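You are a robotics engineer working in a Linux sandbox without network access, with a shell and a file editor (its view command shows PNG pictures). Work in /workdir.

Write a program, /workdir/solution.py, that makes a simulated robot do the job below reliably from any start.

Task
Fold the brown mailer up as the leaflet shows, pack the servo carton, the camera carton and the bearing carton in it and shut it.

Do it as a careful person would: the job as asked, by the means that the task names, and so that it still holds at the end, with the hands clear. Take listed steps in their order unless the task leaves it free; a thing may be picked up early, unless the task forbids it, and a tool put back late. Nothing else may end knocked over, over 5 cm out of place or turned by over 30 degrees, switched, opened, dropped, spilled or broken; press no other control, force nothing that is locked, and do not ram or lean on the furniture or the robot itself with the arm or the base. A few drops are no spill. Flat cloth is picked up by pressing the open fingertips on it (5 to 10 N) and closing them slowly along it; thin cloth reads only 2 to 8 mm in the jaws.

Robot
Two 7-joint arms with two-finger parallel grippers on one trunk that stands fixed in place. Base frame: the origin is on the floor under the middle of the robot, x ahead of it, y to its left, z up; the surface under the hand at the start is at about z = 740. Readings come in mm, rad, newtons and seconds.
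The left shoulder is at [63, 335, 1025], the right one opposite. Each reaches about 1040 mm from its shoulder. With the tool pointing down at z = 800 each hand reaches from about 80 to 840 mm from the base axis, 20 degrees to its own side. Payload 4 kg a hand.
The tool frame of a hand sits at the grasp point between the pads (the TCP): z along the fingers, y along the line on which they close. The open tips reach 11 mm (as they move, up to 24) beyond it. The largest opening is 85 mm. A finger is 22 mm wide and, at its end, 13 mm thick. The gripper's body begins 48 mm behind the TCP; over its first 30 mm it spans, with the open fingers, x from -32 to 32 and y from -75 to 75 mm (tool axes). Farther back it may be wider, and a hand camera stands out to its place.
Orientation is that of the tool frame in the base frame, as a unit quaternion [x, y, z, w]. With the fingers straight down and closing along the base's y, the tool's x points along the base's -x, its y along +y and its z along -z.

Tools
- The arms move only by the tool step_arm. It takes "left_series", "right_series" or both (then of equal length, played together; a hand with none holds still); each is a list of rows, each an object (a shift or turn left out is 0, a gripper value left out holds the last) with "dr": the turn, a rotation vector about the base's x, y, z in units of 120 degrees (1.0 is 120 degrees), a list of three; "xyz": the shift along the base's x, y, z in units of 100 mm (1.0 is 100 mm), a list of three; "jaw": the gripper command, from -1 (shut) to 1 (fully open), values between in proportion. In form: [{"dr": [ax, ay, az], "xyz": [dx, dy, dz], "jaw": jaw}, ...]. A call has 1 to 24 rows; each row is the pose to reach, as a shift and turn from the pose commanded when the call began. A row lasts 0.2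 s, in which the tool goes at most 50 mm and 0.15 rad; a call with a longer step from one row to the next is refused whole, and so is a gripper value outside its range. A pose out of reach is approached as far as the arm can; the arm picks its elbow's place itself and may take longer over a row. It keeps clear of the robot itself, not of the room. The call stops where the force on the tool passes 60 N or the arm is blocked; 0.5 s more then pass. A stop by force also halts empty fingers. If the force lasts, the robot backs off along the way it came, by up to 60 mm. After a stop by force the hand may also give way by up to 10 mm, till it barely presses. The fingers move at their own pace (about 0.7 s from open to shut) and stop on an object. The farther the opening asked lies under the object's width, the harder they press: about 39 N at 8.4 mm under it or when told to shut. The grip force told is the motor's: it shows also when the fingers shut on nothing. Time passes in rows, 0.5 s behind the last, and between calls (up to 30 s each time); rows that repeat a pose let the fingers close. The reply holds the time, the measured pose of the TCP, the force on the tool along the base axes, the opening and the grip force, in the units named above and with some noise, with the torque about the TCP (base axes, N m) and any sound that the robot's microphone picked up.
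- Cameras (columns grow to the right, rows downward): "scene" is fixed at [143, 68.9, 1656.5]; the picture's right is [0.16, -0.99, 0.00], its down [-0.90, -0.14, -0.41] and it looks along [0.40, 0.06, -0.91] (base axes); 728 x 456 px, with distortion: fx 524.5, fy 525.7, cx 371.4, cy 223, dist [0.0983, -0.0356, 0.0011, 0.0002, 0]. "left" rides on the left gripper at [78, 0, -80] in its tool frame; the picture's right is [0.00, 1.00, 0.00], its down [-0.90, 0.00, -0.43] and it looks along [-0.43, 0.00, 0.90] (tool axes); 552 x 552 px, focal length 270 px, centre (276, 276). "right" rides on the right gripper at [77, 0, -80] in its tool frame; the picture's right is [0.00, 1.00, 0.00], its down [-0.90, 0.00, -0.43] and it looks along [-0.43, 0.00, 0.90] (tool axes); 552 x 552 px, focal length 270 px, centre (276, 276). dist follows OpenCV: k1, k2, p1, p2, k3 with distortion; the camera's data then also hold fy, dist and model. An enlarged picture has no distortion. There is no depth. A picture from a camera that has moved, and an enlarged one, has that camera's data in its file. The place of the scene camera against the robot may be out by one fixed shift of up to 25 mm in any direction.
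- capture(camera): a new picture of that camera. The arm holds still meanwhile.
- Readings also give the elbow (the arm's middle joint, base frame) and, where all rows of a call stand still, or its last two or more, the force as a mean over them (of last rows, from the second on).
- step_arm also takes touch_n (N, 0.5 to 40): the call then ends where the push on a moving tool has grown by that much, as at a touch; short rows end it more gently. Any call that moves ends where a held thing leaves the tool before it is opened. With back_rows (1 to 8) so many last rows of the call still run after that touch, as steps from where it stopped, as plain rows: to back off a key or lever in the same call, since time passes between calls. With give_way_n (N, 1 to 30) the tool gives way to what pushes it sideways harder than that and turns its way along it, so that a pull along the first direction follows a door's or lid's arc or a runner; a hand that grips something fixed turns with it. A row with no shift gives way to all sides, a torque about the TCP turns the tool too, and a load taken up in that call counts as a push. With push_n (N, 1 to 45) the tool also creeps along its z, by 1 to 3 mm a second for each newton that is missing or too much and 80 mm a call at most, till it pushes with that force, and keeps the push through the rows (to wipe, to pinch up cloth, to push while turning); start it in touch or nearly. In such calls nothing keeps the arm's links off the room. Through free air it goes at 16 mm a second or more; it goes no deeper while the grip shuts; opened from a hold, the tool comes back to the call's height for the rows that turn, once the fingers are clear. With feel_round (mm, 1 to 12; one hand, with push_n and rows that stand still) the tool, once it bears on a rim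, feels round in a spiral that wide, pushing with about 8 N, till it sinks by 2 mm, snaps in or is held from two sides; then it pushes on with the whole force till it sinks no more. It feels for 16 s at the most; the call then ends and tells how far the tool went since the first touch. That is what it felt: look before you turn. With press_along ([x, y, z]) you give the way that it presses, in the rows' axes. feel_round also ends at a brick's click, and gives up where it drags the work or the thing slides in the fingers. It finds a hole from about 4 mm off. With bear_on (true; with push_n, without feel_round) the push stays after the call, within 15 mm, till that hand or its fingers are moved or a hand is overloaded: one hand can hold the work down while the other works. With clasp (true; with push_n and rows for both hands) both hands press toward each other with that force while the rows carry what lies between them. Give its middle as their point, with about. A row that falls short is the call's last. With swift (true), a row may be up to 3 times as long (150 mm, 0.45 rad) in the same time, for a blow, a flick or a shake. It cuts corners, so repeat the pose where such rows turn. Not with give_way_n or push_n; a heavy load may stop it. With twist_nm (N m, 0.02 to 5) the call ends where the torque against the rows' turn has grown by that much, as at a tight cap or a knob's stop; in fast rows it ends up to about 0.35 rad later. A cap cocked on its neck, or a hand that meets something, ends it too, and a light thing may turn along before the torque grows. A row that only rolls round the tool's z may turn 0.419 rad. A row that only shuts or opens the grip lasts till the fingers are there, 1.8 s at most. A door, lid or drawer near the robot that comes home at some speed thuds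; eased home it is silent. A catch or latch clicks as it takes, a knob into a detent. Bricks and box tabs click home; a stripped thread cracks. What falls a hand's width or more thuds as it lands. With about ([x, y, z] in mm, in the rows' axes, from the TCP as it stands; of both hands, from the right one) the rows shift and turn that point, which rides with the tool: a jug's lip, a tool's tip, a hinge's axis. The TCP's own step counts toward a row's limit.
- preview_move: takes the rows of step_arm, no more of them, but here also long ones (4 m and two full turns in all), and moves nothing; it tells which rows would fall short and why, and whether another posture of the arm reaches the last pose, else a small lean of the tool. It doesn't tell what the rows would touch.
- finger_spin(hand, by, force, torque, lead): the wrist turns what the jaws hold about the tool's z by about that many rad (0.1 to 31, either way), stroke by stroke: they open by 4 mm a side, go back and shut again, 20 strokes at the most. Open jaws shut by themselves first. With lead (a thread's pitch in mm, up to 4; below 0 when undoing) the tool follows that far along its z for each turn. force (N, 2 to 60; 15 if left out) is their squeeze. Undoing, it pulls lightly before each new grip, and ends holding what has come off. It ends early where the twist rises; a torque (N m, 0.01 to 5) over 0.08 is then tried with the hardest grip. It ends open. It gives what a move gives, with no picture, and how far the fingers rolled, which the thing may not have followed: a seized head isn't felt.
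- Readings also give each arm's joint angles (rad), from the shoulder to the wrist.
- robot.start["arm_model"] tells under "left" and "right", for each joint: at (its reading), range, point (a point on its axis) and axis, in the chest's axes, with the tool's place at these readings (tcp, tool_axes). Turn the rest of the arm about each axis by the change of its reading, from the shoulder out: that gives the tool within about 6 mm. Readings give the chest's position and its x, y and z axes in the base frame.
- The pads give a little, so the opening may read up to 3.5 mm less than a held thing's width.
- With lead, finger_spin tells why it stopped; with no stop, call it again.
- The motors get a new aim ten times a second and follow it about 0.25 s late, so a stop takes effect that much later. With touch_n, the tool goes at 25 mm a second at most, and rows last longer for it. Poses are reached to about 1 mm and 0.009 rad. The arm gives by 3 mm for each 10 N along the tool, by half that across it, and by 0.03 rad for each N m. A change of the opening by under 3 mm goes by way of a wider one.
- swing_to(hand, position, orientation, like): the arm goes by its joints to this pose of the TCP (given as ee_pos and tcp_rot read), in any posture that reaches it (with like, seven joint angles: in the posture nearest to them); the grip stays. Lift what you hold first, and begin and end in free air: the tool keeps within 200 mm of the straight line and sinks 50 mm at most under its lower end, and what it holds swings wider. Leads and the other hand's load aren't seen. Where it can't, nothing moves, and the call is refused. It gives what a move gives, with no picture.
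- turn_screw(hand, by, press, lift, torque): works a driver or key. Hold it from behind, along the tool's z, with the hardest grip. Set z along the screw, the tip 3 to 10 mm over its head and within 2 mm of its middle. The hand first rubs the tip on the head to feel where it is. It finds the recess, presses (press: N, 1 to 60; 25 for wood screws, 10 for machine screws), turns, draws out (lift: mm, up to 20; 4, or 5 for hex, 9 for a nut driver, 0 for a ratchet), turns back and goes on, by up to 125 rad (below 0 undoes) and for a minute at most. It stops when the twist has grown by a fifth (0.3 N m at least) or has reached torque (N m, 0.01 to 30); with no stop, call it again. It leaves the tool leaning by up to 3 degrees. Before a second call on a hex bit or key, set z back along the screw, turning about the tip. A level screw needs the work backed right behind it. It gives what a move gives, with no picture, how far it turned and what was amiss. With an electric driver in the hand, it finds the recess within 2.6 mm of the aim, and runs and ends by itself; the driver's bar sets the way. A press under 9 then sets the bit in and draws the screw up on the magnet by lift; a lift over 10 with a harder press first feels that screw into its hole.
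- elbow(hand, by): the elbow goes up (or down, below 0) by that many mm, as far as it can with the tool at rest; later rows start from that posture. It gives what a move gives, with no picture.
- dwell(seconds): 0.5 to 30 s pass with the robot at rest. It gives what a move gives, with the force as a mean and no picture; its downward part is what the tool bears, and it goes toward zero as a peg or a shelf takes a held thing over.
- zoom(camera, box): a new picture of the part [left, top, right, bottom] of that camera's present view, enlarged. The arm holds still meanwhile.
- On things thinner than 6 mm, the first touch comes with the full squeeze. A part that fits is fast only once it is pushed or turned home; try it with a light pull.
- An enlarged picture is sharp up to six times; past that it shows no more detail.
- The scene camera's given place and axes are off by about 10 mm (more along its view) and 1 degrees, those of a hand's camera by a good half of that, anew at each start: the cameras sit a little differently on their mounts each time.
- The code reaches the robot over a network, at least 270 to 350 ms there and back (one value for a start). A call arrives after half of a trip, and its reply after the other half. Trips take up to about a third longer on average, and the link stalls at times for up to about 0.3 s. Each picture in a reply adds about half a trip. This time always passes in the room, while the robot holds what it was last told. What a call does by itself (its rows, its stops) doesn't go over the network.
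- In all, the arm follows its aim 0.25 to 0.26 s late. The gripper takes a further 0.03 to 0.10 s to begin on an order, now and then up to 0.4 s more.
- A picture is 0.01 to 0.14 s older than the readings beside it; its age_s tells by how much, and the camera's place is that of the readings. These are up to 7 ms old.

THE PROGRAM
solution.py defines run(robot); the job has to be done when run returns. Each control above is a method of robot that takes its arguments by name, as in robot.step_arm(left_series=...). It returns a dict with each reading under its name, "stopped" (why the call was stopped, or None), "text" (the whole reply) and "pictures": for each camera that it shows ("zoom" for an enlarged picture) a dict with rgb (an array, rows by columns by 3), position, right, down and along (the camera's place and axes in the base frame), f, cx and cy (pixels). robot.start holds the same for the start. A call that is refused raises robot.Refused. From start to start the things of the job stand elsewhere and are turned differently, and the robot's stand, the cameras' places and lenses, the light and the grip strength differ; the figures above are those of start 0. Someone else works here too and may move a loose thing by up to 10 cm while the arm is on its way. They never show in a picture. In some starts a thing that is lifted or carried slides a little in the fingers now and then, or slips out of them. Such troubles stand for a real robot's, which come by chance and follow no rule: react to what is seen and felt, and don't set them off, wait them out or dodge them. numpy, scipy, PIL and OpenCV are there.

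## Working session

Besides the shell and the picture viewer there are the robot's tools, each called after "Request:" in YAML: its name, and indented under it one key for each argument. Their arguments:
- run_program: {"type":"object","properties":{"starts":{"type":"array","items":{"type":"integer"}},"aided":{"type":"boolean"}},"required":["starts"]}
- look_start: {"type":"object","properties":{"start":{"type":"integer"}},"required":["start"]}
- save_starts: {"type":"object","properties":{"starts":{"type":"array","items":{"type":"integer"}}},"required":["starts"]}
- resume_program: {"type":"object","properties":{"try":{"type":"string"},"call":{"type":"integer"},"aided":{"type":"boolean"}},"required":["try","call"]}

Start 0 reads:
clock: 0.0
left_ee_pos: [506.6, 336.8, 994.4]
left_tcp_rot: [0.0, 1.0, 0.001, 0.001]
left_wrist_force: [0.2, -0.4, 0.2]
left_moment: [0.03, -0.02, 0.01]
left_opening: 85.2
left_grip_force: 0.1
left_joint angles: [0.567, 0.459, 0.88, 1.588, -0.365, 1.265, -2.772]
left_elbow: [220.5, 233.3, 1398.9]
right_ee_pos: [436.2, -145.2, 1067.0]
right_tcp_rot: [0.0, 1.0, 0.0, 0.0]
right_wrist_force: [1.4, 0.3, -0.1]
right_moment: [0.0, -0.02, -0.01]
right_opening: 85.2
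right_grip_force: 0.0
right_joint angles: [-0.031, 0.337, -0.688, 1.464, 0.213, 1.417, 2.482]
right_elbow: [194.2, -343.0, 1421.5]
chest position: [0.1, -0.2, 1025.0]
chest axes: [[1.0, 0.0, 0.0], [0.0, 1.0, 0.0], [0.0, 0.0, 1.0]]
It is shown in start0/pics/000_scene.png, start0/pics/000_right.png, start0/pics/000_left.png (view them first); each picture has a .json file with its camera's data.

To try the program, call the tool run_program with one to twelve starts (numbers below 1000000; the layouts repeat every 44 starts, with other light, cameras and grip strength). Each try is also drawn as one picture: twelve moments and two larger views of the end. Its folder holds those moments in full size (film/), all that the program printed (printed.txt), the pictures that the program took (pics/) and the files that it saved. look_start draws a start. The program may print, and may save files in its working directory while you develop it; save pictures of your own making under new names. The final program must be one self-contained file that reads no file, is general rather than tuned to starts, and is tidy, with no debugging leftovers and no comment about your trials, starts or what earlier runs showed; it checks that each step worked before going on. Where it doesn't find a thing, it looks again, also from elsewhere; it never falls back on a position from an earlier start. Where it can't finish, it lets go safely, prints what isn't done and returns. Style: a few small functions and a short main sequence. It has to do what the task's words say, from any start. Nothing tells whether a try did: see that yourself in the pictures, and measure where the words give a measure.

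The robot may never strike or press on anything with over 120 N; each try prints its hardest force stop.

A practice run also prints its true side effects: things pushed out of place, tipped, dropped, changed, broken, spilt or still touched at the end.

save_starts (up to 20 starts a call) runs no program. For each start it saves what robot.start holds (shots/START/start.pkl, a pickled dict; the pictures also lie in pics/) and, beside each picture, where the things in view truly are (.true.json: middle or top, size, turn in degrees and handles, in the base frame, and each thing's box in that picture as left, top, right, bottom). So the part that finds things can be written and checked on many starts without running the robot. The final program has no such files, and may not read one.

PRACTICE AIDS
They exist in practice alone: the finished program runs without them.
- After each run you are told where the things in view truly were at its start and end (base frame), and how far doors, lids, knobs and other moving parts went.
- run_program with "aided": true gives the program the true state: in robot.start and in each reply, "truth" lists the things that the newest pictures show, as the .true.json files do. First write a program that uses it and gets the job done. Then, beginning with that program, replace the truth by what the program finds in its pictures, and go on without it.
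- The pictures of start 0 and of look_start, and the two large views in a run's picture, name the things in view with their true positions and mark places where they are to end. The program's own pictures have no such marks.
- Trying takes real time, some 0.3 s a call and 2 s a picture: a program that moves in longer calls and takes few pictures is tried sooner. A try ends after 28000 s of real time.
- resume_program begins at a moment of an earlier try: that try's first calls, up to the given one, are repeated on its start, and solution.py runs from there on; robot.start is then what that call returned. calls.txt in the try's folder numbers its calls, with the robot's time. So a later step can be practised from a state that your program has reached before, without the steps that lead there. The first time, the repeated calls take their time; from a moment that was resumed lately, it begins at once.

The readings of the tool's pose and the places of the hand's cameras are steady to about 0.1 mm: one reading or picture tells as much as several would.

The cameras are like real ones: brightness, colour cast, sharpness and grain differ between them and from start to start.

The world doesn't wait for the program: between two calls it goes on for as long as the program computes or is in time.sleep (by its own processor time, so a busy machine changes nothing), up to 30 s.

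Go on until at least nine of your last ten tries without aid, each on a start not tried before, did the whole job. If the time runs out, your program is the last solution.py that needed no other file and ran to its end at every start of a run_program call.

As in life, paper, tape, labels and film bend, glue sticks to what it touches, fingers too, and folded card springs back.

```bash
cd /workdir && ls -laR . | head -50 && cat start0/pics/*.json && nproc && free -g
```

```text
.:
total 16
drwxr-xr-x  4 agent agent 4096 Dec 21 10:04 .
drwxr-xr-x 22 root  root  4096 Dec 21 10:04 ..
drwxr-xr-x  2 agent agent 4096 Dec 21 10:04 pics
drwxr-xr-x  3 agent agent 4096 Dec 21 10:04 start0

./pics:
total 8
drwxr-xr-x 2 agent agent 4096 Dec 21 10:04 .
drwxr-xr-x 4 agent agent 4096 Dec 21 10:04 ..

./start0:
total 12
drwxr-xr-x 3 agent agent 4096 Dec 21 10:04 .
drwxr-xr-x 4 agent agent 4096 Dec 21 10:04 ..
drwxr-xr-x 2 agent agent 4096 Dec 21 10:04 pics

./start0/pics:
total 1220
drwxr-xr-x 2 agent agent   4096 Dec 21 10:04 .
drwxr-xr-x 3 agent agent   4096 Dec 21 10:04 ..
-rw-r--r-- 1 agent agent    193 Jan  1  1970 000_left.json
-rw-r--r-- 1 agent agent 387344 Jan  1  1970 000_left.png
-rw-r--r-- 1 agent agent    194 Jan  1  1970 000_right.json
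-rw-r--r-- 1 agent agent 386544 Jan  1  1970 000_right.png
-rw-r--r-- 1 agent agent    273 Jan  1  1970 000_scene.json
-rw-r--r-- 1 agent agent 448348 Jan  1  1970 000_scene.png
{"position": [430.9, 336.6, 1073.8], "right": [0.0001, 1.0, 0.0003], "down": [0.9023, -0.0002, 0.4311], "along": [0.4311, 0.0003, -0.9023], "f": 270.4, "cx": 276.0, "cy": 276.0, "age_s": 0.104}{"position": [359.9, -144.5, 1147.1], "right": [0.0005, 1.0, -0.0006], "down": [0.903, -0.0002, 0.4297], "along": [0.4297, -0.0007, -0.903], "f": 270.4, "cx": 276.0, "cy": 276.0, "age_s": 0.118}{"position": [143.0, 68.9, 1656.5], "right": [0.1581, -0.9874, 0.0], "down": [-0.9019, -0.1444, -0.4071], "along": [0.4019, 0.0644, -0.9134], "f": 524.5, "cx": 371.4, "cy": 223.0, "fy": 525.7, "dist": [0.0983, -0.0356, 0.0011, 0.0002, 0], "model": "radial", "age_s": 0.116}2
               total        used        free      shared  buff/cache   available
Mem:               3           0           3           0           0           3
Swap:              0           0           0
```

View /workdir/start0/pics/000_scene.png

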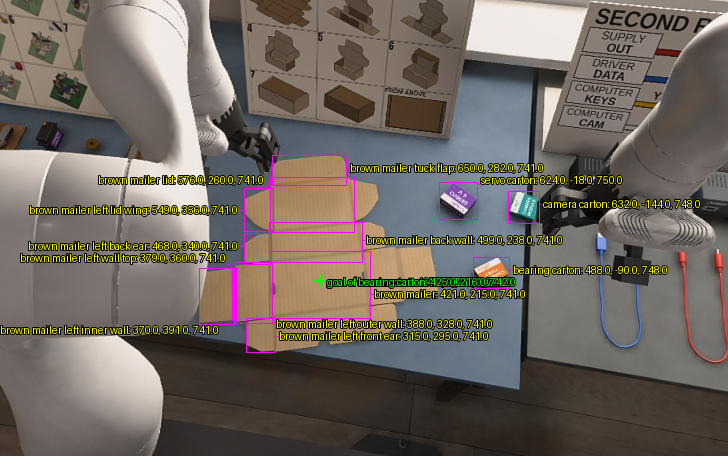

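View /workdir/start0/pics/000_right.png

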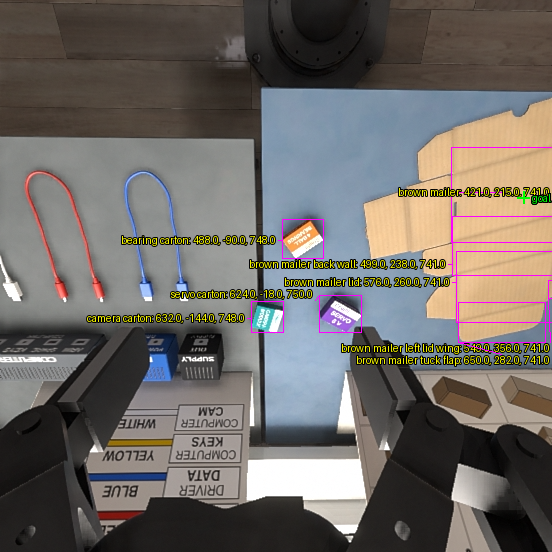

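View /workdir/start0/pics/000_left.png

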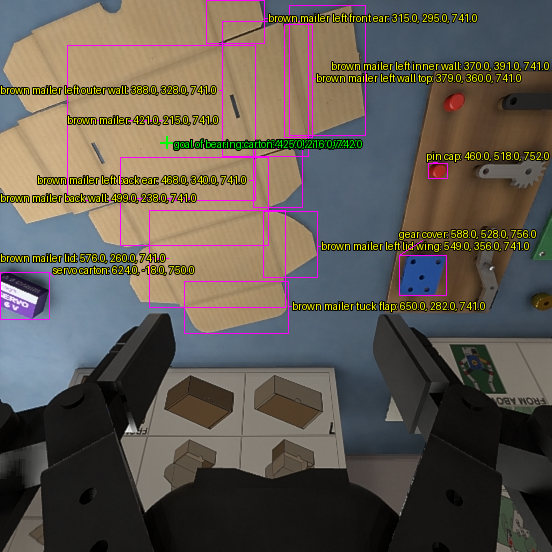

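Request:
save_starts:
  starts: [0,1,2,3,4,5,6,7,8,9,10,11,12,13,14,15,16,17,18,19]

```text
shots/0: start.pkl, pics/000_scene.true.json, pics/000_right.true.json, pics/000_left.true.json
shots/1: start.pkl, pics/000_scene.true.json, pics/000_right.true.json, pics/000_left.true.json
shots/2: start.pkl, pics/000_scene.true.json, pics/000_right.true.json, pics/000_left.true.json
shots/3: start.pkl, pics/000_scene.true.json, pics/000_right.true.json, pics/000_left.true.json
shots/4: start.pkl, pics/000_scene.true.json, pics/000_right.true.json, pics/000_left.true.json
shots/5: start.pkl, pics/000_scene.true.json, pics/000_right.true.json, pics/000_left.true.json
shots/6: start.pkl, pics/000_scene.true.json, pics/000_right.true.json, pics/000_left.true.json
shots/7: start.pkl, pics/000_scene.true.json, pics/000_right.true.json, pics/000_left.true.json
shots/8: start.pkl, pics/000_scene.true.json, pics/000_right.true.json, pics/000_left.true.json
shots/9: start.pkl, pics/000_scene.true.json, pics/000_right.true.json, pics/000_left.true.json
shots/10: start.pkl, pics/000_scene.true.json, pics/000_right.true.json, pics/000_left.true.json
shots/11: start.pkl, pics/000_scene.true.json, pics/000_right.true.json, pics/000_left.true.json
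shots/12: start.pkl, pics/000_scene.true.json, pics/000_right.true.json, pics/000_left.true.json
shots/13: start.pkl, pics/000_scene.true.json, pics/000_right.true.json, pics/000_left.true.json
shots/14: start.pkl, pics/000_scene.true.json, pics/000_right.true.json, pics/000_left.true.json
shots/15: start.pkl, pics/000_scene.true.json, pics/000_right.true.json, pics/000_left.true.json
shots/16: start.pkl, pics/000_scene.true.json, pics/000_right.true.json, pics/000_left.true.json
shots/17: start.pkl, pics/000_scene.true.json, pics/000_right.true.json, pics/000_left.true.json
shots/18: start.pkl, pics/000_scene.true.json, pics/000_right.true.json, pics/000_left.true.json
shots/19: start.pkl, pics/000_scene.true.json, pics/000_right.true.json, pics/000_left.true.json
```

```bash
cd /workdir && ls -R shots/0 && for c in scene left right; do echo $c; cat shots/0/pics/000_$c.true.json; echo; done; python3 -c "
import pickle
s=pickle.load(open('shots/0/start.pkl','rb'))
for k,v in s.items():
    if k=='pictures':
        for c,p in v.items(): print(c,{a:(b if a!='rgb' else b.shape) for a,b in p.items()})
    else: print(k,v)
"
```

```text
shots/0:
pics
start.pkl

shots/0/pics:
000_left.json
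000_left.png
000_left.true.json
000_right.json
000_right.png
000_right.true.json
000_scene.json
000_scene.png
000_scene.true.json
scene
{"time_s": 0.0, "things": [{"name": "brown mailer", "centre": [421.0, 215.0, 741.0], "size": [174.0, 102.0, 2.0], "yaw": -74.0, "tilt": 0, "foot_top_z": [740.0, 742.0], "box": [269, 251, 370, 318]}, {"name": "servo carton", "centre": [624.0, -18.0, 750.0], "size": [56.0, 42.0, 21.0], "yaw": 59.0, "tilt": 0, "foot_top_z": [740.0, 761.0], "box": [439, 182, 477, 219]}, {"name": "brown mailer inside", "top": [425.0, 216.0, 742.0], "size": [132.0, 76.0], "yaw": -74.0}, {"name": "camera carton", "centre": [632.0, -144.0, 748.0], "size": [46.0, 46.0, 16.0], "yaw": -15.0, "tilt": 0, "foot_top_z": [740.0, 756.0], "box": [508, 191, 539, 223]}, {"name": "bearing carton", "centre": [488.0, -90.0, 748.0], "size": [50.0, 36.0, 16.0], "yaw": -54.0, "tilt": 0, "foot_top_z": [740.0, 756.0], "box": [473, 257, 509, 288]}, {"name": "brown mailer left back ear", "centre": [468.0, 340.0, 741.0], "handles": [[460.0, 355.0, 741.0]], "moves": "turns", "axis": [0.96, 0.28, 0.0], "pivot": [476.0, 319.0, 741.0], "now": 0.0, "shut_open": [90.0, 0.0], "box": [244, 233, 271, 264]}, {"name": "brown mailer left lid wing", "centre": [549.0, 356.0, 741.0], "handles": [[552.0, 380.0, 741.0]], "moves": "turns", "axis": [0.96, 0.28, 0.0], "pivot": [554.0, 334.0, 741.0], "now": 0.0, "shut_open": [90.0, 0.0], "box": [244, 188, 273, 231]}, {"name": "brown mailer back wall", "centre": [499.0, 238.0, 741.0], "moves": "turns", "axis": [0.28, -0.96, 0.0], "pivot": [470.0, 230.0, 741.0], "now": -0.0, "shut_open": [90.0, 0.0], "box": [269, 222, 362, 262]}, {"name": "brown mailer lid", "centre": [576.0, 260.0, 741.0], "moves": "turns", "axis": [0.28, -0.96, 0.0], "pivot": [528.0, 247.0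, 741.0], "now": -0.0, "shut_open": [90.0, 0.0], "box": [270, 177, 354, 232]}, {"name": "brown mailer left outer wall", "centre": [388.0, 328.0, 741.0], "moves": "turns", "axis": [0.96, 0.28, 0.0], "pivot": [397.0, 299.0, 741.0], "now": -0.0, "shut_open": [90.0, 0.0], "box": [235, 262, 272, 323]}, {"name": "brown mailer left wall top", "centre": [379.0, 360.0, 741.0], "moves": "turns", "axis": [0.96, 0.28, 0.0], "pivot": [380.0, 357.0, 741.0], "now": -0.0, "shut_open": [90.0, 0.0], "box": [232, 268, 236, 320]}, {"name": "brown mailer left inner wall", "centre": [370.0, 391.0, 741.0], "handles": [[364.0, 412.0, 741.0]], "moves": "turns", "axis": [0.96, 0.28, 0.0], "pivot": [378.0, 362.0, 741.0], "now": -0.0, "shut_open": [90.0, 0.0], "box": [199, 268, 234, 324]}, {"name": "brown mailer tuck flap", "centre": [650.0, 282.0, 741.0], "handles": [[668.0, 287.0, 741.0]], "moves": "turns", "axis": [0.28, -0.96, 0.0], "pivot": [624.0, 274.0, 741.0], "now": -0.0, "shut_open": [90.0, 0.0], "box": [272, 155, 346, 185]}, {"name": "pin cap", "centre": [460.0, 518.0, 752.0], "size": [15.0, 15.0, 12.0], "yaw": 90.0, "tilt": 0, "foot_top_z": [746.0, 758.0]}, {"name": "gear cover", "centre": [588.0, 528.0, 756.0], "size": [48.0, 56.0, 4.0], "yaw": -90.0, "tilt": 0, "foot_top_z": [754.0, 758.0]}, {"name": "brown mailer left front ear", "centre": [315.0, 295.0, 741.0], "handles": [[314.0, 312.0, 741.0]], "moves": "turns", "axis": [0.96, 0.28, 0.0], "pivot": [319.0, 273.0, 741.0], "now": -0.0, "shut_open": [90.0, 0.0], "box": [246, 318, 275, 352]}]}
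left
{"time_s": 0.0, "things": [{"name": "brown mailer", "centre": [421.0, 215.0, 741.0], "size": [174.0, 102.0, 2.0], "yaw": -74.0, "tilt": 0, "foot_top_z": [740.0, 742.0], "box": [67, 45, 255, 200]}, {"name": "servo carton", "centre": [624.0, -18.0, 750.0], "size": [56.0, 42.0, 21.0], "yaw": 59.0, "tilt": 0, "foot_top_z": [740.0, 761.0], "box": [0, 272, 49, 319]}, {"name": "brown mailer inside", "top": [425.0, 216.0, 742.0], "size": [132.0, 76.0], "yaw": -74.0}, {"name": "camera carton", "centre": [632.0, -144.0, 748.0], "size": [46.0, 46.0, 16.0], "yaw": -15.0, "tilt": 0, "foot_top_z": [740.0, 756.0]}, {"name": "bearing carton", "centre": [488.0, -90.0, 748.0], "size": [50.0, 36.0, 16.0], "yaw": -54.0, "tilt": 0, "foot_top_z": [740.0, 756.0]}, {"name": "brown mailer left back ear", "centre": [468.0, 340.0, 741.0], "handles": [[460.0, 355.0, 741.0]], "moves": "turns", "axis": [0.96, 0.28, 0.0], "pivot": [476.0, 319.0, 741.0], "now": 0.0, "shut_open": [90.0, 0.0], "box": [253, 148, 302, 207]}, {"name": "brown mailer left lid wing", "centre": [549.0, 356.0, 741.0], "handles": [[552.0, 380.0, 741.0]], "moves": "turns", "axis": [0.96, 0.28, 0.0], "pivot": [554.0, 334.0, 741.0], "now": 0.0, "shut_open": [90.0, 0.0], "box": [263, 211, 317, 277]}, {"name": "brown mailer back wall", "centre": [499.0, 238.0, 741.0], "moves": "turns", "axis": [0.28, -0.96, 0.0], "pivot": [470.0, 230.0, 741.0], "now": -0.0, "shut_open": [90.0, 0.0], "box": [120, 157, 268, 245]}, {"name": "brown mailer lid", "centre": [576.0, 260.0, 741.0], "moves": "turns", "axis": [0.28, -0.96, 0.0], "pivot": [528.0, 247.0, 741.0], "now": -0.0, "shut_open": [90.0, 0.0], "box": [149, 210, 285, 307]}, {"name": "brown mailer left outer wall", "centre": [388.0, 328.0, 741.0], "moves": "turns", "axis": [0.96, 0.28, 0.0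], "pivot": [397.0, 299.0, 741.0], "now": -0.0, "shut_open": [90.0, 0.0], "box": [222, 21, 308, 156]}, {"name": "brown mailer left wall top", "centre": [379.0, 360.0, 741.0], "moves": "turns", "axis": [0.96, 0.28, 0.0], "pivot": [380.0, 357.0, 741.0], "now": -0.0, "shut_open": [90.0, 0.0], "box": [284, 24, 312, 137]}, {"name": "brown mailer left inner wall", "centre": [370.0, 391.0, 741.0], "handles": [[364.0, 412.0, 741.0]], "moves": "turns", "axis": [0.96, 0.28, 0.0], "pivot": [378.0, 362.0, 741.0], "now": -0.0, "shut_open": [90.0, 0.0], "box": [289, 5, 365, 135]}, {"name": "brown mailer tuck flap", "centre": [650.0, 282.0, 741.0], "handles": [[668.0, 287.0, 741.0]], "moves": "turns", "axis": [0.28, -0.96, 0.0], "pivot": [624.0, 274.0, 741.0], "now": -0.0, "shut_open": [90.0, 0.0], "box": [184, 281, 288, 333]}, {"name": "pin cap", "centre": [460.0, 518.0, 752.0], "size": [15.0, 15.0, 12.0], "yaw": 90.0, "tilt": 0, "foot_top_z": [746.0, 758.0], "box": [428, 163, 447, 178]}, {"name": "gear cover", "centre": [588.0, 528.0, 756.0], "size": [48.0, 56.0, 4.0], "yaw": -90.0, "tilt": 0, "foot_top_z": [754.0, 758.0], "box": [399, 255, 446, 295]}, {"name": "brown mailer left front ear", "centre": [315.0, 295.0, 741.0], "handles": [[314.0, 312.0, 741.0]], "moves": "turns", "axis": [0.96, 0.28, 0.0], "pivot": [319.0, 273.0, 741.0], "now": -0.0, "shut_open": [90.0, 0.0], "box": [206, 0, 264, 43]}]}
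right
{"time_s": 0.0, "things": [{"name": "brown mailer", "centre": [421.0, 215.0, 741.0], "size": [174.0, 102.0, 2.0], "yaw": -74.0, "tilt": 0, "foot_top_z": [740.0, 742.0], "box": [451, 147, 552, 242]}, {"name": "servo carton", "centre": [624.0, -18.0, 750.0], "size": [56.0, 42.0, 21.0], "yaw": 59.0, "tilt": 0, "foot_top_z": [740.0, 761.0], "box": [319, 295, 361, 332]}, {"name": "brown mailer inside", "top": [425.0, 216.0, 742.0], "size": [132.0, 76.0], "yaw": -74.0}, {"name": "camera carton", "centre": [632.0, -144.0, 748.0], "size": [46.0, 46.0, 16.0], "yaw": -15.0, "tilt": 0, "foot_top_z": [740.0, 756.0], "box": [251, 301, 283, 332]}, {"name": "bearing carton", "centre": [488.0, -90.0, 748.0], "size": [50.0, 36.0, 16.0], "yaw": -54.0, "tilt": 0, "foot_top_z": [740.0, 756.0], "box": [282, 219, 323, 258]}, {"name": "brown mailer left back ear", "centre": [468.0, 340.0, 741.0], "handles": [[460.0, 355.0, 741.0]], "moves": "turns", "axis": [0.96, 0.28, 0.0], "pivot": [476.0, 319.0, 741.0], "now": 0.0, "shut_open": [90.0, 0.0]}, {"name": "brown mailer left lid wing", "centre": [549.0, 356.0, 741.0], "handles": [[552.0, 380.0, 741.0]], "moves": "turns", "axis": [0.96, 0.28, 0.0], "pivot": [554.0, 334.0, 741.0], "now": 0.0, "shut_open": [90.0, 0.0], "box": [548, 280, 552, 298]}, {"name": "brown mailer back wall", "centre": [499.0, 238.0, 741.0], "moves": "turns", "axis": [0.28, -0.96, 0.0], "pivot": [470.0, 230.0, 741.0], "now": -0.0, "shut_open": [90.0, 0.0], "box": [452, 216, 552, 275]}, {"name": "brown mailer lid", "centre": [576.0, 260.0, 741.0], "moves": "turns", "axis": [0.28, -0.96, 0.0], "pivot": [528.0, 247.0, 741.0], "now": -0.0, "shut_open": [90.0, 0.0], "box": [456, 251, 552, 322]}, {"name": "brown mailer left outer wall", "centre": [388.0, 328.0, 741.0], "moves":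 "turns", "axis": [0.96, 0.28, 0.0], "pivot": [397.0, 299.0, 741.0], "now": -0.0, "shut_open": [90.0, 0.0]}, {"name": "brown mailer left wall top", "centre": [379.0, 360.0, 741.0], "moves": "turns", "axis": [0.96, 0.28, 0.0], "pivot": [380.0, 357.0, 741.0], "now": -0.0, "shut_open": [90.0, 0.0]}, {"name": "brown mailer left inner wall", "centre": [370.0, 391.0, 741.0], "handles": [[364.0, 412.0, 741.0]], "moves": "turns", "axis": [0.96, 0.28, 0.0], "pivot": [378.0, 362.0, 741.0], "now": -0.0, "shut_open": [90.0, 0.0]}, {"name": "brown mailer tuck flap", "centre": [650.0, 282.0, 741.0], "handles": [[668.0, 287.0, 741.0]], "moves": "turns", "axis": [0.28, -0.96, 0.0], "pivot": [624.0, 274.0, 741.0], "now": -0.0, "shut_open": [90.0, 0.0], "box": [458, 302, 545, 342]}, {"name": "pin cap", "centre": [460.0, 518.0, 752.0], "size": [15.0, 15.0, 12.0], "yaw": 90.0, "tilt": 0, "foot_top_z": [746.0, 758.0]}, {"name": "gear cover", "centre": [588.0, 528.0, 756.0], "size": [48.0, 56.0, 4.0], "yaw": -90.0, "tilt": 0, "foot_top_z": [754.0, 758.0]}, {"name": "brown mailer left front ear", "centre": [315.0, 295.0, 741.0], "handles": [[314.0, 312.0, 741.0]], "moves": "turns", "axis": [0.96, 0.28, 0.0], "pivot": [319.0, 273.0, 741.0], "now": -0.0, "shut_open": [90.0, 0.0]}]}
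stopped None
text clock: 0.0
left_ee_pos: [506.6, 336.8, 994.4]
left_tcp_rot: [0.0, 1.0, 0.001, 0.001]
left_wrist_force: [0.2, -0.4, 0.2]
left_moment: [0.03, -0.02, 0.01]
left_opening: 85.2
left_grip_force: 0.1
left_joint angles: [0.567, 0.459, 0.88, 1.588, -0.365, 1.265, -2.772]
left_elbow: [220.5, 233.3, 1398.9]
right_ee_pos: [436.2, -145.2, 1067.0]
right_tcp_rot: [0.0, 1.0, 0.0, 0.0]
right_wrist_force: [1.4, 0.3, -0.1]
right_moment: [0.0, -0.02, -0.01]
right_opening: 85.2
right_grip_force: 0.0
right_joint angles: [-0.031, 0.337, -0.688, 1.464, 0.213, 1.417, 2.482]
right_elbow: [194.2, -343.0, 1421.5]
chest position: [0.1, -0.2, 1025.0]
chest axes: [[1.0, 0.0, 0.0], [0.0, 1.0, 0.0], [0.0, 0.0, 1.0]]
clock 0.0
left_ee_pos [506.6, 336.8, 994.4]
left_tcp_rot [0.0, 1.0, 0.001, 0.001]
left_wrist_force [0.2, -0.4, 0.2]
left_moment [0.03, -0.02, 0.01]
left_opening 85.2
left_grip_force 0.1
left_joint angles [0.567, 0.459, 0.88, 1.588, -0.365, 1.265, -2.772]
left_elbow [220.5, 233.3, 1398.9]
right_ee_pos [436.2, -145.2, 1067.0]
right_tcp_rot [0.0, 1.0, 0.0, 0.0]
right_wrist_force [1.4, 0.3, -0.1]
right_moment [0.0, -0.02, -0.01]
right_opening 85.2
right_grip_force 0.0
right_joint angles [-0.031, 0.337, -0.688, 1.464, 0.213, 1.417, 2.482]
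right_elbow [194.2, -343.0, 1421.5]
chest position [0.1, -0.2, 1025.0]
chest axes [[1.0, 0.0, 0.0], [0.0, 1.0, 0.0], [0.0, 0.0, 1.0]]
scene {'position': array([ 143. ,   68.9, 1656.5]), 'right': array([ 0.1581, -0.9874,  0.    ]), 'down': array([-0.9019, -0.1444, -0.4071]), 'along': array([ 0.4019,  0.0644, -0.9134]), 'f': 524.5, 'cx': 371.4, 'cy': 223.0, 'fy': 525.7, 'dist': array([ 0.0983, -0.0356,  0.0011,  0.0002,  0.    ]), 'model': 'radial', 'age_s': 0.116, 'rgb': (456, 728, 3)}
right {'position': array([ 359.9, -144.5, 1147.1]), 'right': array([ 5.e-04,  1.e+00, -6.e-04]), 'down': array([ 9.030e-01, -2.000e-04,  4.297e-01]), 'along': array([ 4.297e-01, -7.000e-04, -9.030e-01]), 'f': 270.4, 'cx': 276.0, 'cy': 276.0, 'age_s': 0.118, 'rgb': (552, 552, 3)}
left {'position': array([ 430.9,  336.6, 1073.8]), 'right': array([1.e-04, 1.e+00, 3.e-04]), 'down': array([ 9.023e-01, -2.000e-04,  4.311e-01]), 'along': array([ 4.311e-01,  3.000e-04, -9.023e-01]), 'f': 270.4, 'cx': 276.0, 'cy': 276.0, 'age_s': 0.104, 'rgb': (552, 552, 3)}
arm_model {'left': {'at': [0.56776, 0.4585, 0.87912, 1.58877, -0.36495, 1.26624, -2.77123], 'range': [[-3.05433, 3.05433], [-2.19911, 2.19911], [-3.05433, 3.05433], [0.03491, 2.53073], [-3.05433, 3.05433], [-2.04204, 2.04204], [-3.05433, 3.05433]], 'point': [[60.0, 330.0, -128.4], [62.9, 334.5, 0.0], [144.8, 289.8, 188.6], [224.9, 234.0, 375.1], [411.8, 300.3, 310.7], [506.1, 336.7, 279.1], [506.4, 336.7, 111.7]], 'axis': [[0.0, 0.0, -1.0], [0.5377, 0.8431, 0.0], [0.3732, -0.238, 0.8967], [-0.2392, 0.9092, 0.3409], [0.8895, 0.346, -0.2985], [-0.3624, 0.932, 0.0004], [0.0013, 0.0009, -1.0]], 'slides': [False, False, False, False, False, False, False], 'tcp': [506.6, 336.9, -30.4], 'tool_axes': [[-1.0, -0.0004, -0.0013], [-0.0004, 1.0, 0.0009], [0.0013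, 0.0009, -1.0]]}, 'right': {'at': [-0.03211, 0.3365, -0.68783, 1.46363, 0.2138, 1.41738, 2.48099], 'range': [[-3.05433, 3.05433], [-2.19911, 2.19911], [-3.05433, 3.05433], [0.03491, 2.53073], [-3.05433, 3.05433], [-2.04204, 2.04204], [-3.05433, 3.05433]], 'point': [[60.0, -330.0, -128.4], [59.8, -335.4, 0.0], [129.1, -344.0, 198.6], [194.8, -341.2, 398.5], [353.8, -209.7, 368.0], [436.4, -145.4, 351.8], [436.3, -145.2, 184.4]], 'axis': [[0.0, 0.0, 1.0], [0.0322, 0.9995, 0.0], [-0.33, 0.0106, -0.9439], [-0.5741, 0.7915, 0.2096], [-0.7803, -0.6064, 0.1528], [-0.6136, 0.7896, 0.0], [0.0, 0.0, 1.0]], 'slides': [False, False, False, False, False, False, False], 'tcp': [436.3, -145.2, 42.3], 'tool_axes': [[-1.0, 0.0, 0.0], [0.0, 1.0, 0.0], [0.0, 0.0, -1.0]]}}
```

Request:
save_starts:
  starts: [20,21,22,23,24,25,26,27,28,29,30,31,32,33,34,35,36,37,38,39]

```text
shots/20: start.pkl, pics/000_scene.true.json, pics/000_right.true.json, pics/000_left.true.json
shots/21: start.pkl, pics/000_scene.true.json, pics/000_right.true.json, pics/000_left.true.json
shots/22: start.pkl, pics/000_scene.true.json, pics/000_right.true.json, pics/000_left.true.json
shots/23: start.pkl, pics/000_scene.true.json, pics/000_right.true.json, pics/000_left.true.json
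shots/24: start.pkl, pics/000_scene.true.json, pics/000_right.true.json, pics/000_left.true.json
shots/25: start.pkl, pics/000_scene.true.json, pics/000_right.true.json, pics/000_left.true.json
shots/26: start.pkl, pics/000_scene.true.json, pics/000_right.true.json, pics/000_left.true.json
shots/27: start.pkl, pics/000_scene.true.json, pics/000_right.true.json, pics/000_left.true.json
shots/28: start.pkl, pics/000_scene.true.json, pics/000_right.true.json, pics/000_left.true.json
shots/29: start.pkl, pics/000_scene.true.json, pics/000_right.true.json, pics/000_left.true.json
shots/30: start.pkl, pics/000_scene.true.json, pics/000_right.true.json, pics/000_left.true.json
shots/31: start.pkl, pics/000_scene.true.json, pics/000_right.true.json, pics/000_left.true.json
shots/32: start.pkl, pics/000_scene.true.json, pics/000_right.true.json, pics/000_left.true.json
shots/33: start.pkl, pics/000_scene.true.json, pics/000_right.true.json, pics/000_left.true.json
shots/34: start.pkl, pics/000_scene.true.json, pics/000_right.true.json, pics/000_left.true.json
shots/35: start.pkl, pics/000_scene.true.json, pics/000_right.true.json, pics/000_left.true.json
shots/36: start.pkl, pics/000_scene.true.json, pics/000_right.true.json, pics/000_left.true.json
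shots/37: start.pkl, pics/000_scene.true.json, pics/000_right.true.json, pics/000_left.true.json
shots/38: start.pkl, pics/000_scene.true.json, pics/000_right.true.json, pics/000_left.true.json
shots/39: start.pkl, pics/000_scene.true.json, pics/000_right.true.json, pics/000_left.true.json
```

Request:
save_starts:
  starts: [40,41,42,43]

```text
shots/40: start.pkl, pics/000_scene.true.json, pics/000_right.true.json, pics/000_left.true.json
shots/41: start.pkl, pics/000_scene.true.json, pics/000_right.true.json, pics/000_left.true.json
shots/42: start.pkl, pics/000_scene.true.json, pics/000_right.true.json, pics/000_left.true.json
shots/43: start.pkl, pics/000_scene.true.json, pics/000_right.true.json, pics/000_left.true.json
```

```bash
cd /workdir && mkdir -p dev && cat > dev/summ.py <<'E'
import json,pickle,numpy as np
for s in range(44):
    T={}
    for c in ['scene','left','right']:
        for t in json.load(open(f'shots/{s}/pics/000_{c}.true.json'))['things']: T[t['name']]=t
    st=pickle.load(open(f'shots/{s}/start.pkl','rb'))
    m=T['brown mailer']
    print(s,m['centre'],m['size'],m['yaw'],'|',[ (T[n]['centre'],T[n]['size'],T[n]['yaw']) for n in ['servo carton','camera carton','bearing carton'] if n in T])
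    print('     ',st['left_ee_pos'],st['right_ee_pos'],st['pictures']['scene']['position'],st['chest position'],[ (n,T[n]['centre']) for n in T if 'mailer' not in n and 'carton' not in n])
E
python3 dev/summ.py | sed 's/\.0//g'
python3 -c "
from PIL import Image
for k in range(4):
    W=Image.new('RGB',(728*3,456*4))
    for i in range(12):
        s=k*12+i
        if s<44: W.paste(Image.open(f'shots/{s}/pics/000_scene.png'),((i%3)*728,(i//3)*456))
    W.save(f'dev/sheet{k}.png')
"
```

```text
0 [421, 215, 741] [174, 102, 2] -74 | [([624, -18, 750], [56, 42, 21], 59), ([632, -144, 748], [46, 46, 16], -15), ([488, -90, 748], [50, 36, 16], -54)]
      [506.6, 336.8, 994.4] [436.2, -145.2, 1067] [ 143.    68.9 1656.5] [0.1, -0.2, 1025] [('pin cap', [460, 518, 752]), ('gear cover', [588, 528, 756])]
1 [362, 41, 741] [174, 102, 2] -60 | [([616, -171, 750], [56, 42, 21], -77), ([364, -217, 748], [46, 46, 16], 135), ([640, -253, 748], [50, 36, 16], 41)]
      [539.2, 68, 1072.3] [522.6, -346.7, 984.9] [ 195.6 -201.  1677.8] [-0.3, -0, 1024.8] [('blue plug', [529, -495, 745]), ('blue lead', [421, -465, 742]), ('red plug', [529, -574, 746]), ('leaflet', [800, 31, 873])]
2 [415, 163, 741] [174, 102, 2] -108 | [([644, -120, 750], [56, 42, 21], 96), ([384, -97, 748], [46, 46, 16], 70), ([513, -91, 748], [50, 36, 16], -13)]
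      [476.2, 262.4, 1077.1] [445.9, -112.1, 1047.5] [ 155.5  118.2 1660. ] [-0.1, 0, 1024.8] []
3 [441, 123, 741] [174, 102, 2] -100 | [([483, -199, 750], [56, 42, 21], -113), ([531, -108, 748], [46, 46, 16], 179), ([656, -165, 748], [50, 36, 16], 37)]
      [437, 143, 1045.5] [468, -276.5, 1029.4] [ 307.9 -121.1 1671.2] [-0.1, 0, 1024.9] [('blue plug', [529, -445, 745]), ('blue lead', [421, -415, 742])]
4 [341, 227, 741] [174, 102, 2] -120 | [([385, -72, 750], [56, 42, 21], 44), ([481, -74, 748], [46, 46, 16], 68), ([609, -19, 748], [50, 36, 16], -126)]
      [565.6, 446.9, 978.3] [451.5, -86.8, 1079] [ 206.7   90.3 1702.4] [0.1, -0, 1025.1] [('gear cover', [488, 528, 756]), ('right claw finger', [482, 612, 764]), ('leaflet', [747, 261, 873]), ('parts board', [410, 570, 747]), ('pin cap', [360, 518, 752]), ('gear arm', [360, 595, 757])]
5 [410, 283, 741] [174, 102, 2] -107 | [([442, -26, 750], [56, 42, 21], -147), ([710, -7, 748], [46, 46, 16], 25), ([563, 28, 748], [50, 36, 16], -55)]
      [510.8, 363.4, 1055.1] [454.4, -69.6, 1067.2] [ 267.   -55.1 1676.2] [-0.1, 0, 1024.9] [('gear cover', [538, 578, 756])]
6 [476, 219, 741] [174, 102, 2] -91 | [([699, -88, 750], [56, 42, 21], 88), ([507, -50, 748], [46, 46, 16], -112), ([627, 29, 748], [50, 36, 16], -56)]
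      [480.1, 254.3, 1066.1] [437.9, -139.1, 1081.5] [ 443.  -122.  1640.5] [0, -0.1, 1024.9] []
7 [385, 180, 741] [174, 102, 2] -62 | [([485, -115, 750], [56, 42, 21], 28), ([582, -48, 748], [46, 46, 16], 101), ([587, 45, 748], [50, 36, 16], 113)]
      [496.1, 321.3, 1004.1] [514.2, -175.6, 1021.7] [ 230.7  174.7 1677.6] [-0.2, 0, 1024.8] [('gear cover', [538, 478, 756]), ('pin cap', [410, 468, 752]), ('blue plug', [528, -335, 745])]
8 [328, 199, 741] [174, 102, 2] -113 | [([623, -79, 750], [56, 42, 21], 13), ([506, -87, 748], [46, 46, 16], -2), ([594, -4, 748], [50, 36, 16], 97)]
      [525.7, 341.6, 1016.7] [450.3, -92.5, 1077.5] [1.1560e+02 3000e-01 1.6897e+03] [0.1, 0, 1024.6] [('gear cover', [488, 528, 756]), ('leaflet', [740, 181, 873]), ('pin cap', [360, 518, 752])]
9 [345, 175, 741] [174, 102, 2] -127 | [([452, -59, 750], [56, 42, 21], -147), ([535, -111, 748], [46, 46, 16], 174), ([606, -52, 748], [50, 36, 16], 29)]
      [517.2, 354.6, 1002.6] [524.8, -139.3, 999.7] [  90.9  726.6 1367.2] [-0, -0.1, 1024.8] [('gear cover', [488, 478, 756]), ('leaflet', [744, 233, 873]), ('pin cap', [360, 468, 752]), ('right claw finger', [482, 562, 764])]
10 [310, 168, 741] [174, 102, 2] -88 | [([544, 12, 750], [56, 42, 21], 102), ([411, -66, 748], [46, 46, 16], -138), ([492, -67, 748], [50, 36, 16], 83)]
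      [472.5, 268.7, 1077.1] [446.9, -107.1, 1045.1] [  70.6  269.7 1682. ] [0.1, 0.2, 1024.8] [('blue plug', [478, -285, 745])]
11 [430, 94, 741] [174, 102, 2] 93 | [([550, -186, 750], [56, 42, 21], 18), ([359, -189, 748], [46, 46, 16], -173), ([459, -183, 748], [50, 36, 16], -26)]
      [441.1, 129.7, 1042.8] [498.9, -335.4, 983.2] [ 186.6 -202.  1682.9] [0.1, -0, 1024.9] [('blue lead', [471, -415, 742]), ('blue plug', [578, -445, 745]), ('red plug', [579, -524, 746])]
12 [393, 94, 741] [174, 102, 2] -91 | [([287, -80, 750], [56, 42, 21], 57), ([632, -47, 748], [46, 46, 16], 150), ([492, -105, 748], [50, 36, 16], -174)]
      [483.1, 248.7, 1001] [426.5, -171.6, 1067.8] [ 113.4  783.  1392.1] [-0.1, -0.1, 1024.7] [('leaflet', [757, 253, 873])]
13 [377, 102, 741] [174, 102, 2] -96 | [([315, -152, 750], [56, 42, 21], -42), ([420, -191, 748], [46, 46, 16], 140), ([536, -194, 748], [50, 36, 16], 143)]
      [519.2, 160.2, 1030.3] [481.3, -252.8, 1080.3] [ 1.2430e+02 -1.3000e+00  1.7003e+03] [0, 0, 1024.7] [('leaflet', [793, 161, 873])]
14 [423, 299, 741] [174, 102, 2] -109 | [([405, -16, 750], [56, 42, 21], -57), ([483, -92, 748], [46, 46, 16], 90), ([542, -15, 748], [50, 36, 16], 90)]
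      [514.9, 498.9, 1037.2] [375.9, -10.3, 1056.6] [ 313.7  173.8 1688.7] [0.1, -0.1, 1024.6] [('gear cover', [538, 578, 756]), ('pin cap', [345, 568, 752]), ('parts board', [460, 620, 747]), ('right claw finger', [532, 662, 764]), ('gear arm', [410, 645, 757])]
15 [545, 145, 741] [174, 102, 2] -24 | [([550, -118, 750], [56, 42, 21], -84), ([618, -88, 748], [46, 46, 16], -5), ([673, -157, 748], [50, 36, 16], -165)]
      [495.8, 222.5, 1008.2] [508, -192.7, 1007.2] [ 271.6  670.4 1387.3] [-0.2, 0.1, 1024.8] [('blue plug', [578, -335, 745]), ('blue lead', [471, -365, 742])]
16 [404, 81, 741] [174, 102, 2] -103 | [([379, -197, 750], [56, 42, 21], -92), ([460, -168, 748], [46, 46, 16], 91), ([558, -230, 748], [50, 36, 16], -104)]
      [431.8, 157.7, 1070.2] [466.9, -278.4, 1060.8] [ 273.9 -110.7 1671.3] [0, -0.2, 1024.8] [('blue plug', [529, -435, 745]), ('blue lead', [421, -465, 742])]
17 [463, 261, 741] [174, 102, 2] -83 | [([377, -72, 750], [56, 42, 21], 135), ([499, -35, 748], [46, 46, 16], 110), ([393, 57, 748], [50, 36, 16], -73)]
      [503.1, 472, 1081.4] [374.6, -34.6, 1046.8] [ 288.8  124.7 1713.5] [-0.1, -0.2, 1024.7] [('pin cap', [395, 518, 752]), ('gear cover', [588, 528, 756]), ('gear arm', [460, 595, 757]), ('parts board', [510, 570, 747])]
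18 [473, 155, 741] [174, 102, 2] -91 | [([605, -86, 750], [56, 42, 21], 161), ([455, -183, 748], [46, 46, 16], -177), ([551, -212, 748], [50, 36, 16], 114)]
      [495.1, 224.1, 1006.3] [428.2, -167.8, 1076] [ 268.7  -17.1 1671.4] [-0, -0, 1024.9] [('pin cap', [460, 418, 752])]
19 [354, 90, 741] [174, 102, 2] -100 | [([397, -186, 750], [56, 42, 21], -77), ([445, -92, 748], [46, 46, 16], -118), ([601, -111, 748], [50, 36, 16], -147)]
      [443.1, 122.6, 1051.9] [426.7, -171.2, 1065.5] [ -17.6 -313.3 1532.4] [-0.1, 0.1, 1025] []
20 [353, 103, 741] [174, 102, 2] -56 | [([520, -96, 750], [56, 42, 21], -19), ([569, -3, 748], [46, 46, 16], 44), ([298, -78, 748], [50, 36, 16], 167)]
      [536.8, 324.1, 994] [567.3, -266.8, 973.2] [ 102.8 -196.1 1710.7] [0, -0.1, 1024.8] [('blue plug', [478, -395, 745]), ('leaflet', [735, 215, 873]), ('wiring chart', [746, -425, 864]), ('gear cover', [488, 478, 756]), ('red plug', [479, -474, 746]), ('blue lead', [371, -365, 742])]
21 [456, 126, 741] [174, 102, 2] -92 | [([515, -161, 750], [56, 42, 21], 57), ([593, -195, 748], [46, 46, 16], -164), ([414, -190, 748], [50, 36, 16], 55)]
      [511.4, 183.8, 1032.1] [487.1, -241.1, 1015.5] [ 292.8  -65.8 1685.6] [-0, 0.1, 1024.9] [('blue plug', [578, -385, 745]), ('blue lead', [471, -415, 742])]
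22 [537, 191, 741] [174, 102, 2] -138 | [([454, -123, 750], [56, 42, 21], 54), ([741, -168, 748], [46, 46, 16], 144), ([658, -143, 748], [50, 36, 16], 157)]
      [478, 258.2, 1027.4] [432.6, -155.7, 1058.3] [ 240.3  -12.7 1699.4] [-0.3, 0, 1024.7] [('pin cap', [445, 418, 752])]
23 [438, 60, 741] [174, 102, 2] -85 | [([554, -95, 750], [56, 42, 21], 123), ([341, -119, 748], [46, 46, 16], 94), ([658, -139, 748], [50, 36, 16], -28)]
      [420, 187, 1069.3] [567.9, -265.3, 971.6] [  54.9  981.6 1470.3] [0, -0.1, 1024.8] [('blue plug', [528, -445, 745]), ('blue lead', [421, -415, 742])]
24 [450, 177, 741] [174, 102, 2] -29 | [([425, -64, 750], [56, 42, 21], -123), ([518, -21, 748], [46, 46, 16], 20), ([596, -4, 748], [50, 36, 16], 157)]
      [569.6, 359.6, 978.4] [530.7, -116.4, 989.4] [ 239.9  -48.5 1647. ] [0, -0.1, 1024.9] [('gear cover', [538, 478, 756]), ('pin cap', [410, 468, 752]), ('leaflet', [799, 230, 873]), ('right claw finger', [532, 562, 764])]
25 [302, 108, 741] [174, 102, 2] -85 | [([496, -80, 750], [56, 42, 21], -127), ([649, -53, 748], [46, 46, 16], -156), ([369, -140, 748], [50, 36, 16], 177)]
      [494.9, 224.4, 1065.1] [490.7, -233.6, 1012.4] [  11.1  246.1 2042.1] [-0, 0.1, 1024.8] [('blue plug', [479, -395, 745]), ('blue lead', [371, -365, 742]), ('leaflet', [744, 237, 873]), ('red plug', [479, -474, 746])]
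26 [368, 125, 741] [174, 102, 2] -93 | [([448, -94, 750], [56, 42, 21], -163), ([378, -174, 748], [46, 46, 16], 153), ([570, -103, 748], [50, 36, 16], -156)]
      [482.9, 248.9, 1061.1] [507.5, -194.3, 1015.1] [ 200.4  -65.1 1674.7] [0, -0, 1024.7] [('blue plug', [478, -385, 745])]
27 [356, 193, 741] [174, 102, 2] -109 | [([527, -50, 750], [56, 42, 21], 89), ([595, -126, 748], [46, 46, 16], -103), ([688, -102, 748], [50, 36, 16], 107)]
      [481.7, 251.3, 1058.1] [440.4, -132.3, 1060.7] [ 192.6  745.8 1445. ] [-0.1, -0, 1024.7] []
28 [341, 150, 741] [174, 102, 2] -82 | [([405, -146, 750], [56, 42, 21], -21), ([543, -81, 748], [46, 46, 16], -109), ([596, -161, 748], [50, 36, 16], 108)]
      [496.4, 220.8, 994.6] [506.6, -196.5, 1054.3] [ 261.3  -28.5 1708.1] [-0.1, 0.2, 1024.8] [('gear cover', [488, 428, 756]), ('leaflet', [766, 135, 873])]
29 [532, 154, 741] [174, 102, 2] -168 | [([631, -133, 750], [56, 42, 21], -45), ([621, -231, 748], [46, 46, 16], 53), ([714, -181, 748], [50, 36, 16], 63)]
      [490, 234.7, 979.4] [510.3, -187.7, 975.6] [ 335.7   36.5 1710.1] [-0, -0.1, 1024.8] [('pin cap', [445, 418, 752])]
30 [389, 200, 741] [174, 102, 2] -102 | [([575, 24, 750], [56, 42, 21], 80), ([517, -84, 748], [46, 46, 16], -168), ([394, -68, 748], [50, 36, 16], 114)]
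      [544.8, 310.3, 999.3] [440.5, -131.8, 1060] [ 311.9   10.4 1668.6] [-0.2, -0.1, 1024.6] [('leaflet', [791, 182, 873]), ('gear cover', [538, 528, 756])]
31 [417, 10, 741] [174, 102, 2] -106 | [([465, -177, 750], [56, 42, 21], -66), ([726, -155, 748], [46, 46, 16], -38), ([595, -205, 748], [50, 36, 16], -157)]
      [516.2, 169, 1040.4] [470.4, -364.6, 1014.7] [ 289.8  -28.3 1758.6] [0, 0.1, 1024.6] [('blue lead', [471, -415, 742]), ('blue plug', [579, -445, 745]), ('red plug', [579, -524, 746])]
32 [447, 180, 741] [174, 102, 2] -90 | [([475, -77, 750], [56, 42, 21], -174), ([509, -145, 748], [46, 46, 16], -85), ([554, -27, 748], [50, 36, 16], 16)]
      [543.7, 348.1, 975.4] [518.7, -162.5, 976.3] [ 294.8  -68.7 1690.2] [-0, -0, 1024.7] [('blue plug', [529, -345, 745]), ('gear cover', [538, 528, 756])]
33 [380, 164, 741] [174, 102, 2] -53 | [([588, 31, 750], [56, 42, 21], 139), ([274, -95, 748], [46, 46, 16], -125), ([418, -82, 748], [50, 36, 16], -117)]
      [502.3, 282.1, 1015.5] [516.9, -167.8, 999.7] [  82.2   10.2 1668.9] [0, -0, 1024.9] [('blue plug', [478, -345, 745]), ('leaflet', [762, 244, 873])]
34 [436, 99, 741] [174, 102, 2] -116 | [([475, -104, 750], [56, 42, 21], -82), ([385, -193, 748], [46, 46, 16], 73), ([516, -205, 748], [50, 36, 16], -120)]
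      [496.1, 222.2, 1002.9] [487.8, -239.6, 1042.2] [ 211.7  719.4 1102.8] [-0.2, 0.2, 1024.9] [('gear cover', [538, 428, 756]), ('pin cap', [410, 418, 752]), ('blue plug', [529, -385, 745])]
35 [512, 99, 741] [174, 102, 2] -45 | [([505, -205, 750], [56, 42, 21], -123), ([615, -122, 748], [46, 46, 16], -143), ([510, -118, 748], [50, 36, 16], -81)]
      [498.7, 215.7, 1058.3] [469.5, -274.4, 1006.5] [ 161.9 -140.2 1977.1] [-0.2, 0, 1024.8] [('blue lead', [471, -465, 742]), ('blue plug', [579, -435, 745]), ('pin cap', [460, 368, 752])]
36 [418, 80, 741] [174, 102, 2] -80 | [([605, -169, 750], [56, 42, 21], -171), ([412, -178, 748], [46, 46, 16], -88), ([588, -89, 748], [50, 36, 16], -40)]
      [495.5, 223.3, 1054.8] [495.9, -223, 985.3] [ 316.6 -100.7 1681.2] [-0, -0.2, 1024.8] [('blue plug', [579, -385, 745]), ('blue lead', [471, -415, 742])]
37 [304, 188, 741] [174, 102, 2] -106 | [([375, -76, 750], [56, 42, 21], -46), ([503, -65, 748], [46, 46, 16], 155), ([659, -49, 748], [50, 36, 16], 178)]
      [483.3, 248.4, 1037] [528.3, -127.6, 992.8] [-135.8 -375.6 1306. ] [0, 0.1, 1024.7] [('blue plug', [478, -345, 745])]
38 [447, 71, 741] [174, 102, 2] -74 | [([470, -198, 750], [56, 42, 21], -14), ([765, -127, 748], [46, 46, 16], 114), ([591, -87, 748], [50, 36, 16], -78)]
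      [505.2, 200.2, 1014.7] [477.3, -260.2, 1033.4] [ 338.2 -114.4 1692.2] [0.1, -0, 1024.6] [('blue lead', [471, -415, 742]), ('blue plug', [579, -385, 745])]
39 [408, 141, 741] [174, 102, 2] -153 | [([351, -115, 750], [56, 42, 21], 115), ([620, -114, 748], [46, 46, 16], 79), ([502, -204, 748], [50, 36, 16], 131)]
      [499.9, 213.2, 1049.4] [503.5, -204.2, 1019.7] [ 1030e+02 -1000e-01  1.6292e+03] [-0, -0.1, 1024.9] [('blue plug', [529, -395, 745]), ('blue lead', [421, -365, 742])]
40 [414, 84, 741] [174, 102, 2] -71 | [([384, -111, 750], [56, 42, 21], -22), ([666, -98, 748], [46, 46, 16], -101), ([603, -172, 748], [50, 36, 16], 38)]
      [518.4, 163.1, 1023.8] [537.5, -323.2, 1005.7] [ 138.5  -83.9 1658.7] [-0.1, -0, 1024.8] [('blue plug', [579, -445, 745]), ('blue lead', [471, -415, 742])]
41 [518, 130, 741] [174, 102, 2] -77 | [([605, -131, 750], [56, 42, 21], 56), ([410, -104, 748], [46, 46, 16], 172), ([728, -119, 748], [50, 36, 16], -6)]
      [479.4, 255.6, 1002.5] [422.2, -182.3, 1080.5] [ 423.    42.3 1659.3] [0.2, -0, 1024.7] [('pin cap', [445, 418, 752])]
42 [404, 188, 741] [174, 102, 2] -149 | [([348, -33, 750], [56, 42, 21], -175), ([495, -200, 748], [46, 46, 16], 40), ([624, -99, 748], [50, 36, 16], -43)]
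      [454, 299.1, 1024.9] [509.7, -188.9, 975.7] [ 205.4   -8.1 1712.3] [0, 0.1, 1024.9] [('blue plug', [529, -395, 745]), ('blue lead', [421, -365, 742])]
43 [438, 196, 741] [174, 102, 2] -77 | [([563, -21, 750], [56, 42, 21], -115), ([697, 122, 748], [46, 46, 16], -16), ([671, 11, 748], [50, 36, 16], -73)]
      [486.9, 395.2, 989.3] [534.9, -95.8, 981.2] [ 204.7   52.3 1663.8] [-0.1, -0.1, 1025] [('blue plug', [628, -235, 745]), ('blue lead', [521, -265, 742]), ('pin cap', [445, 568, 752])]
```

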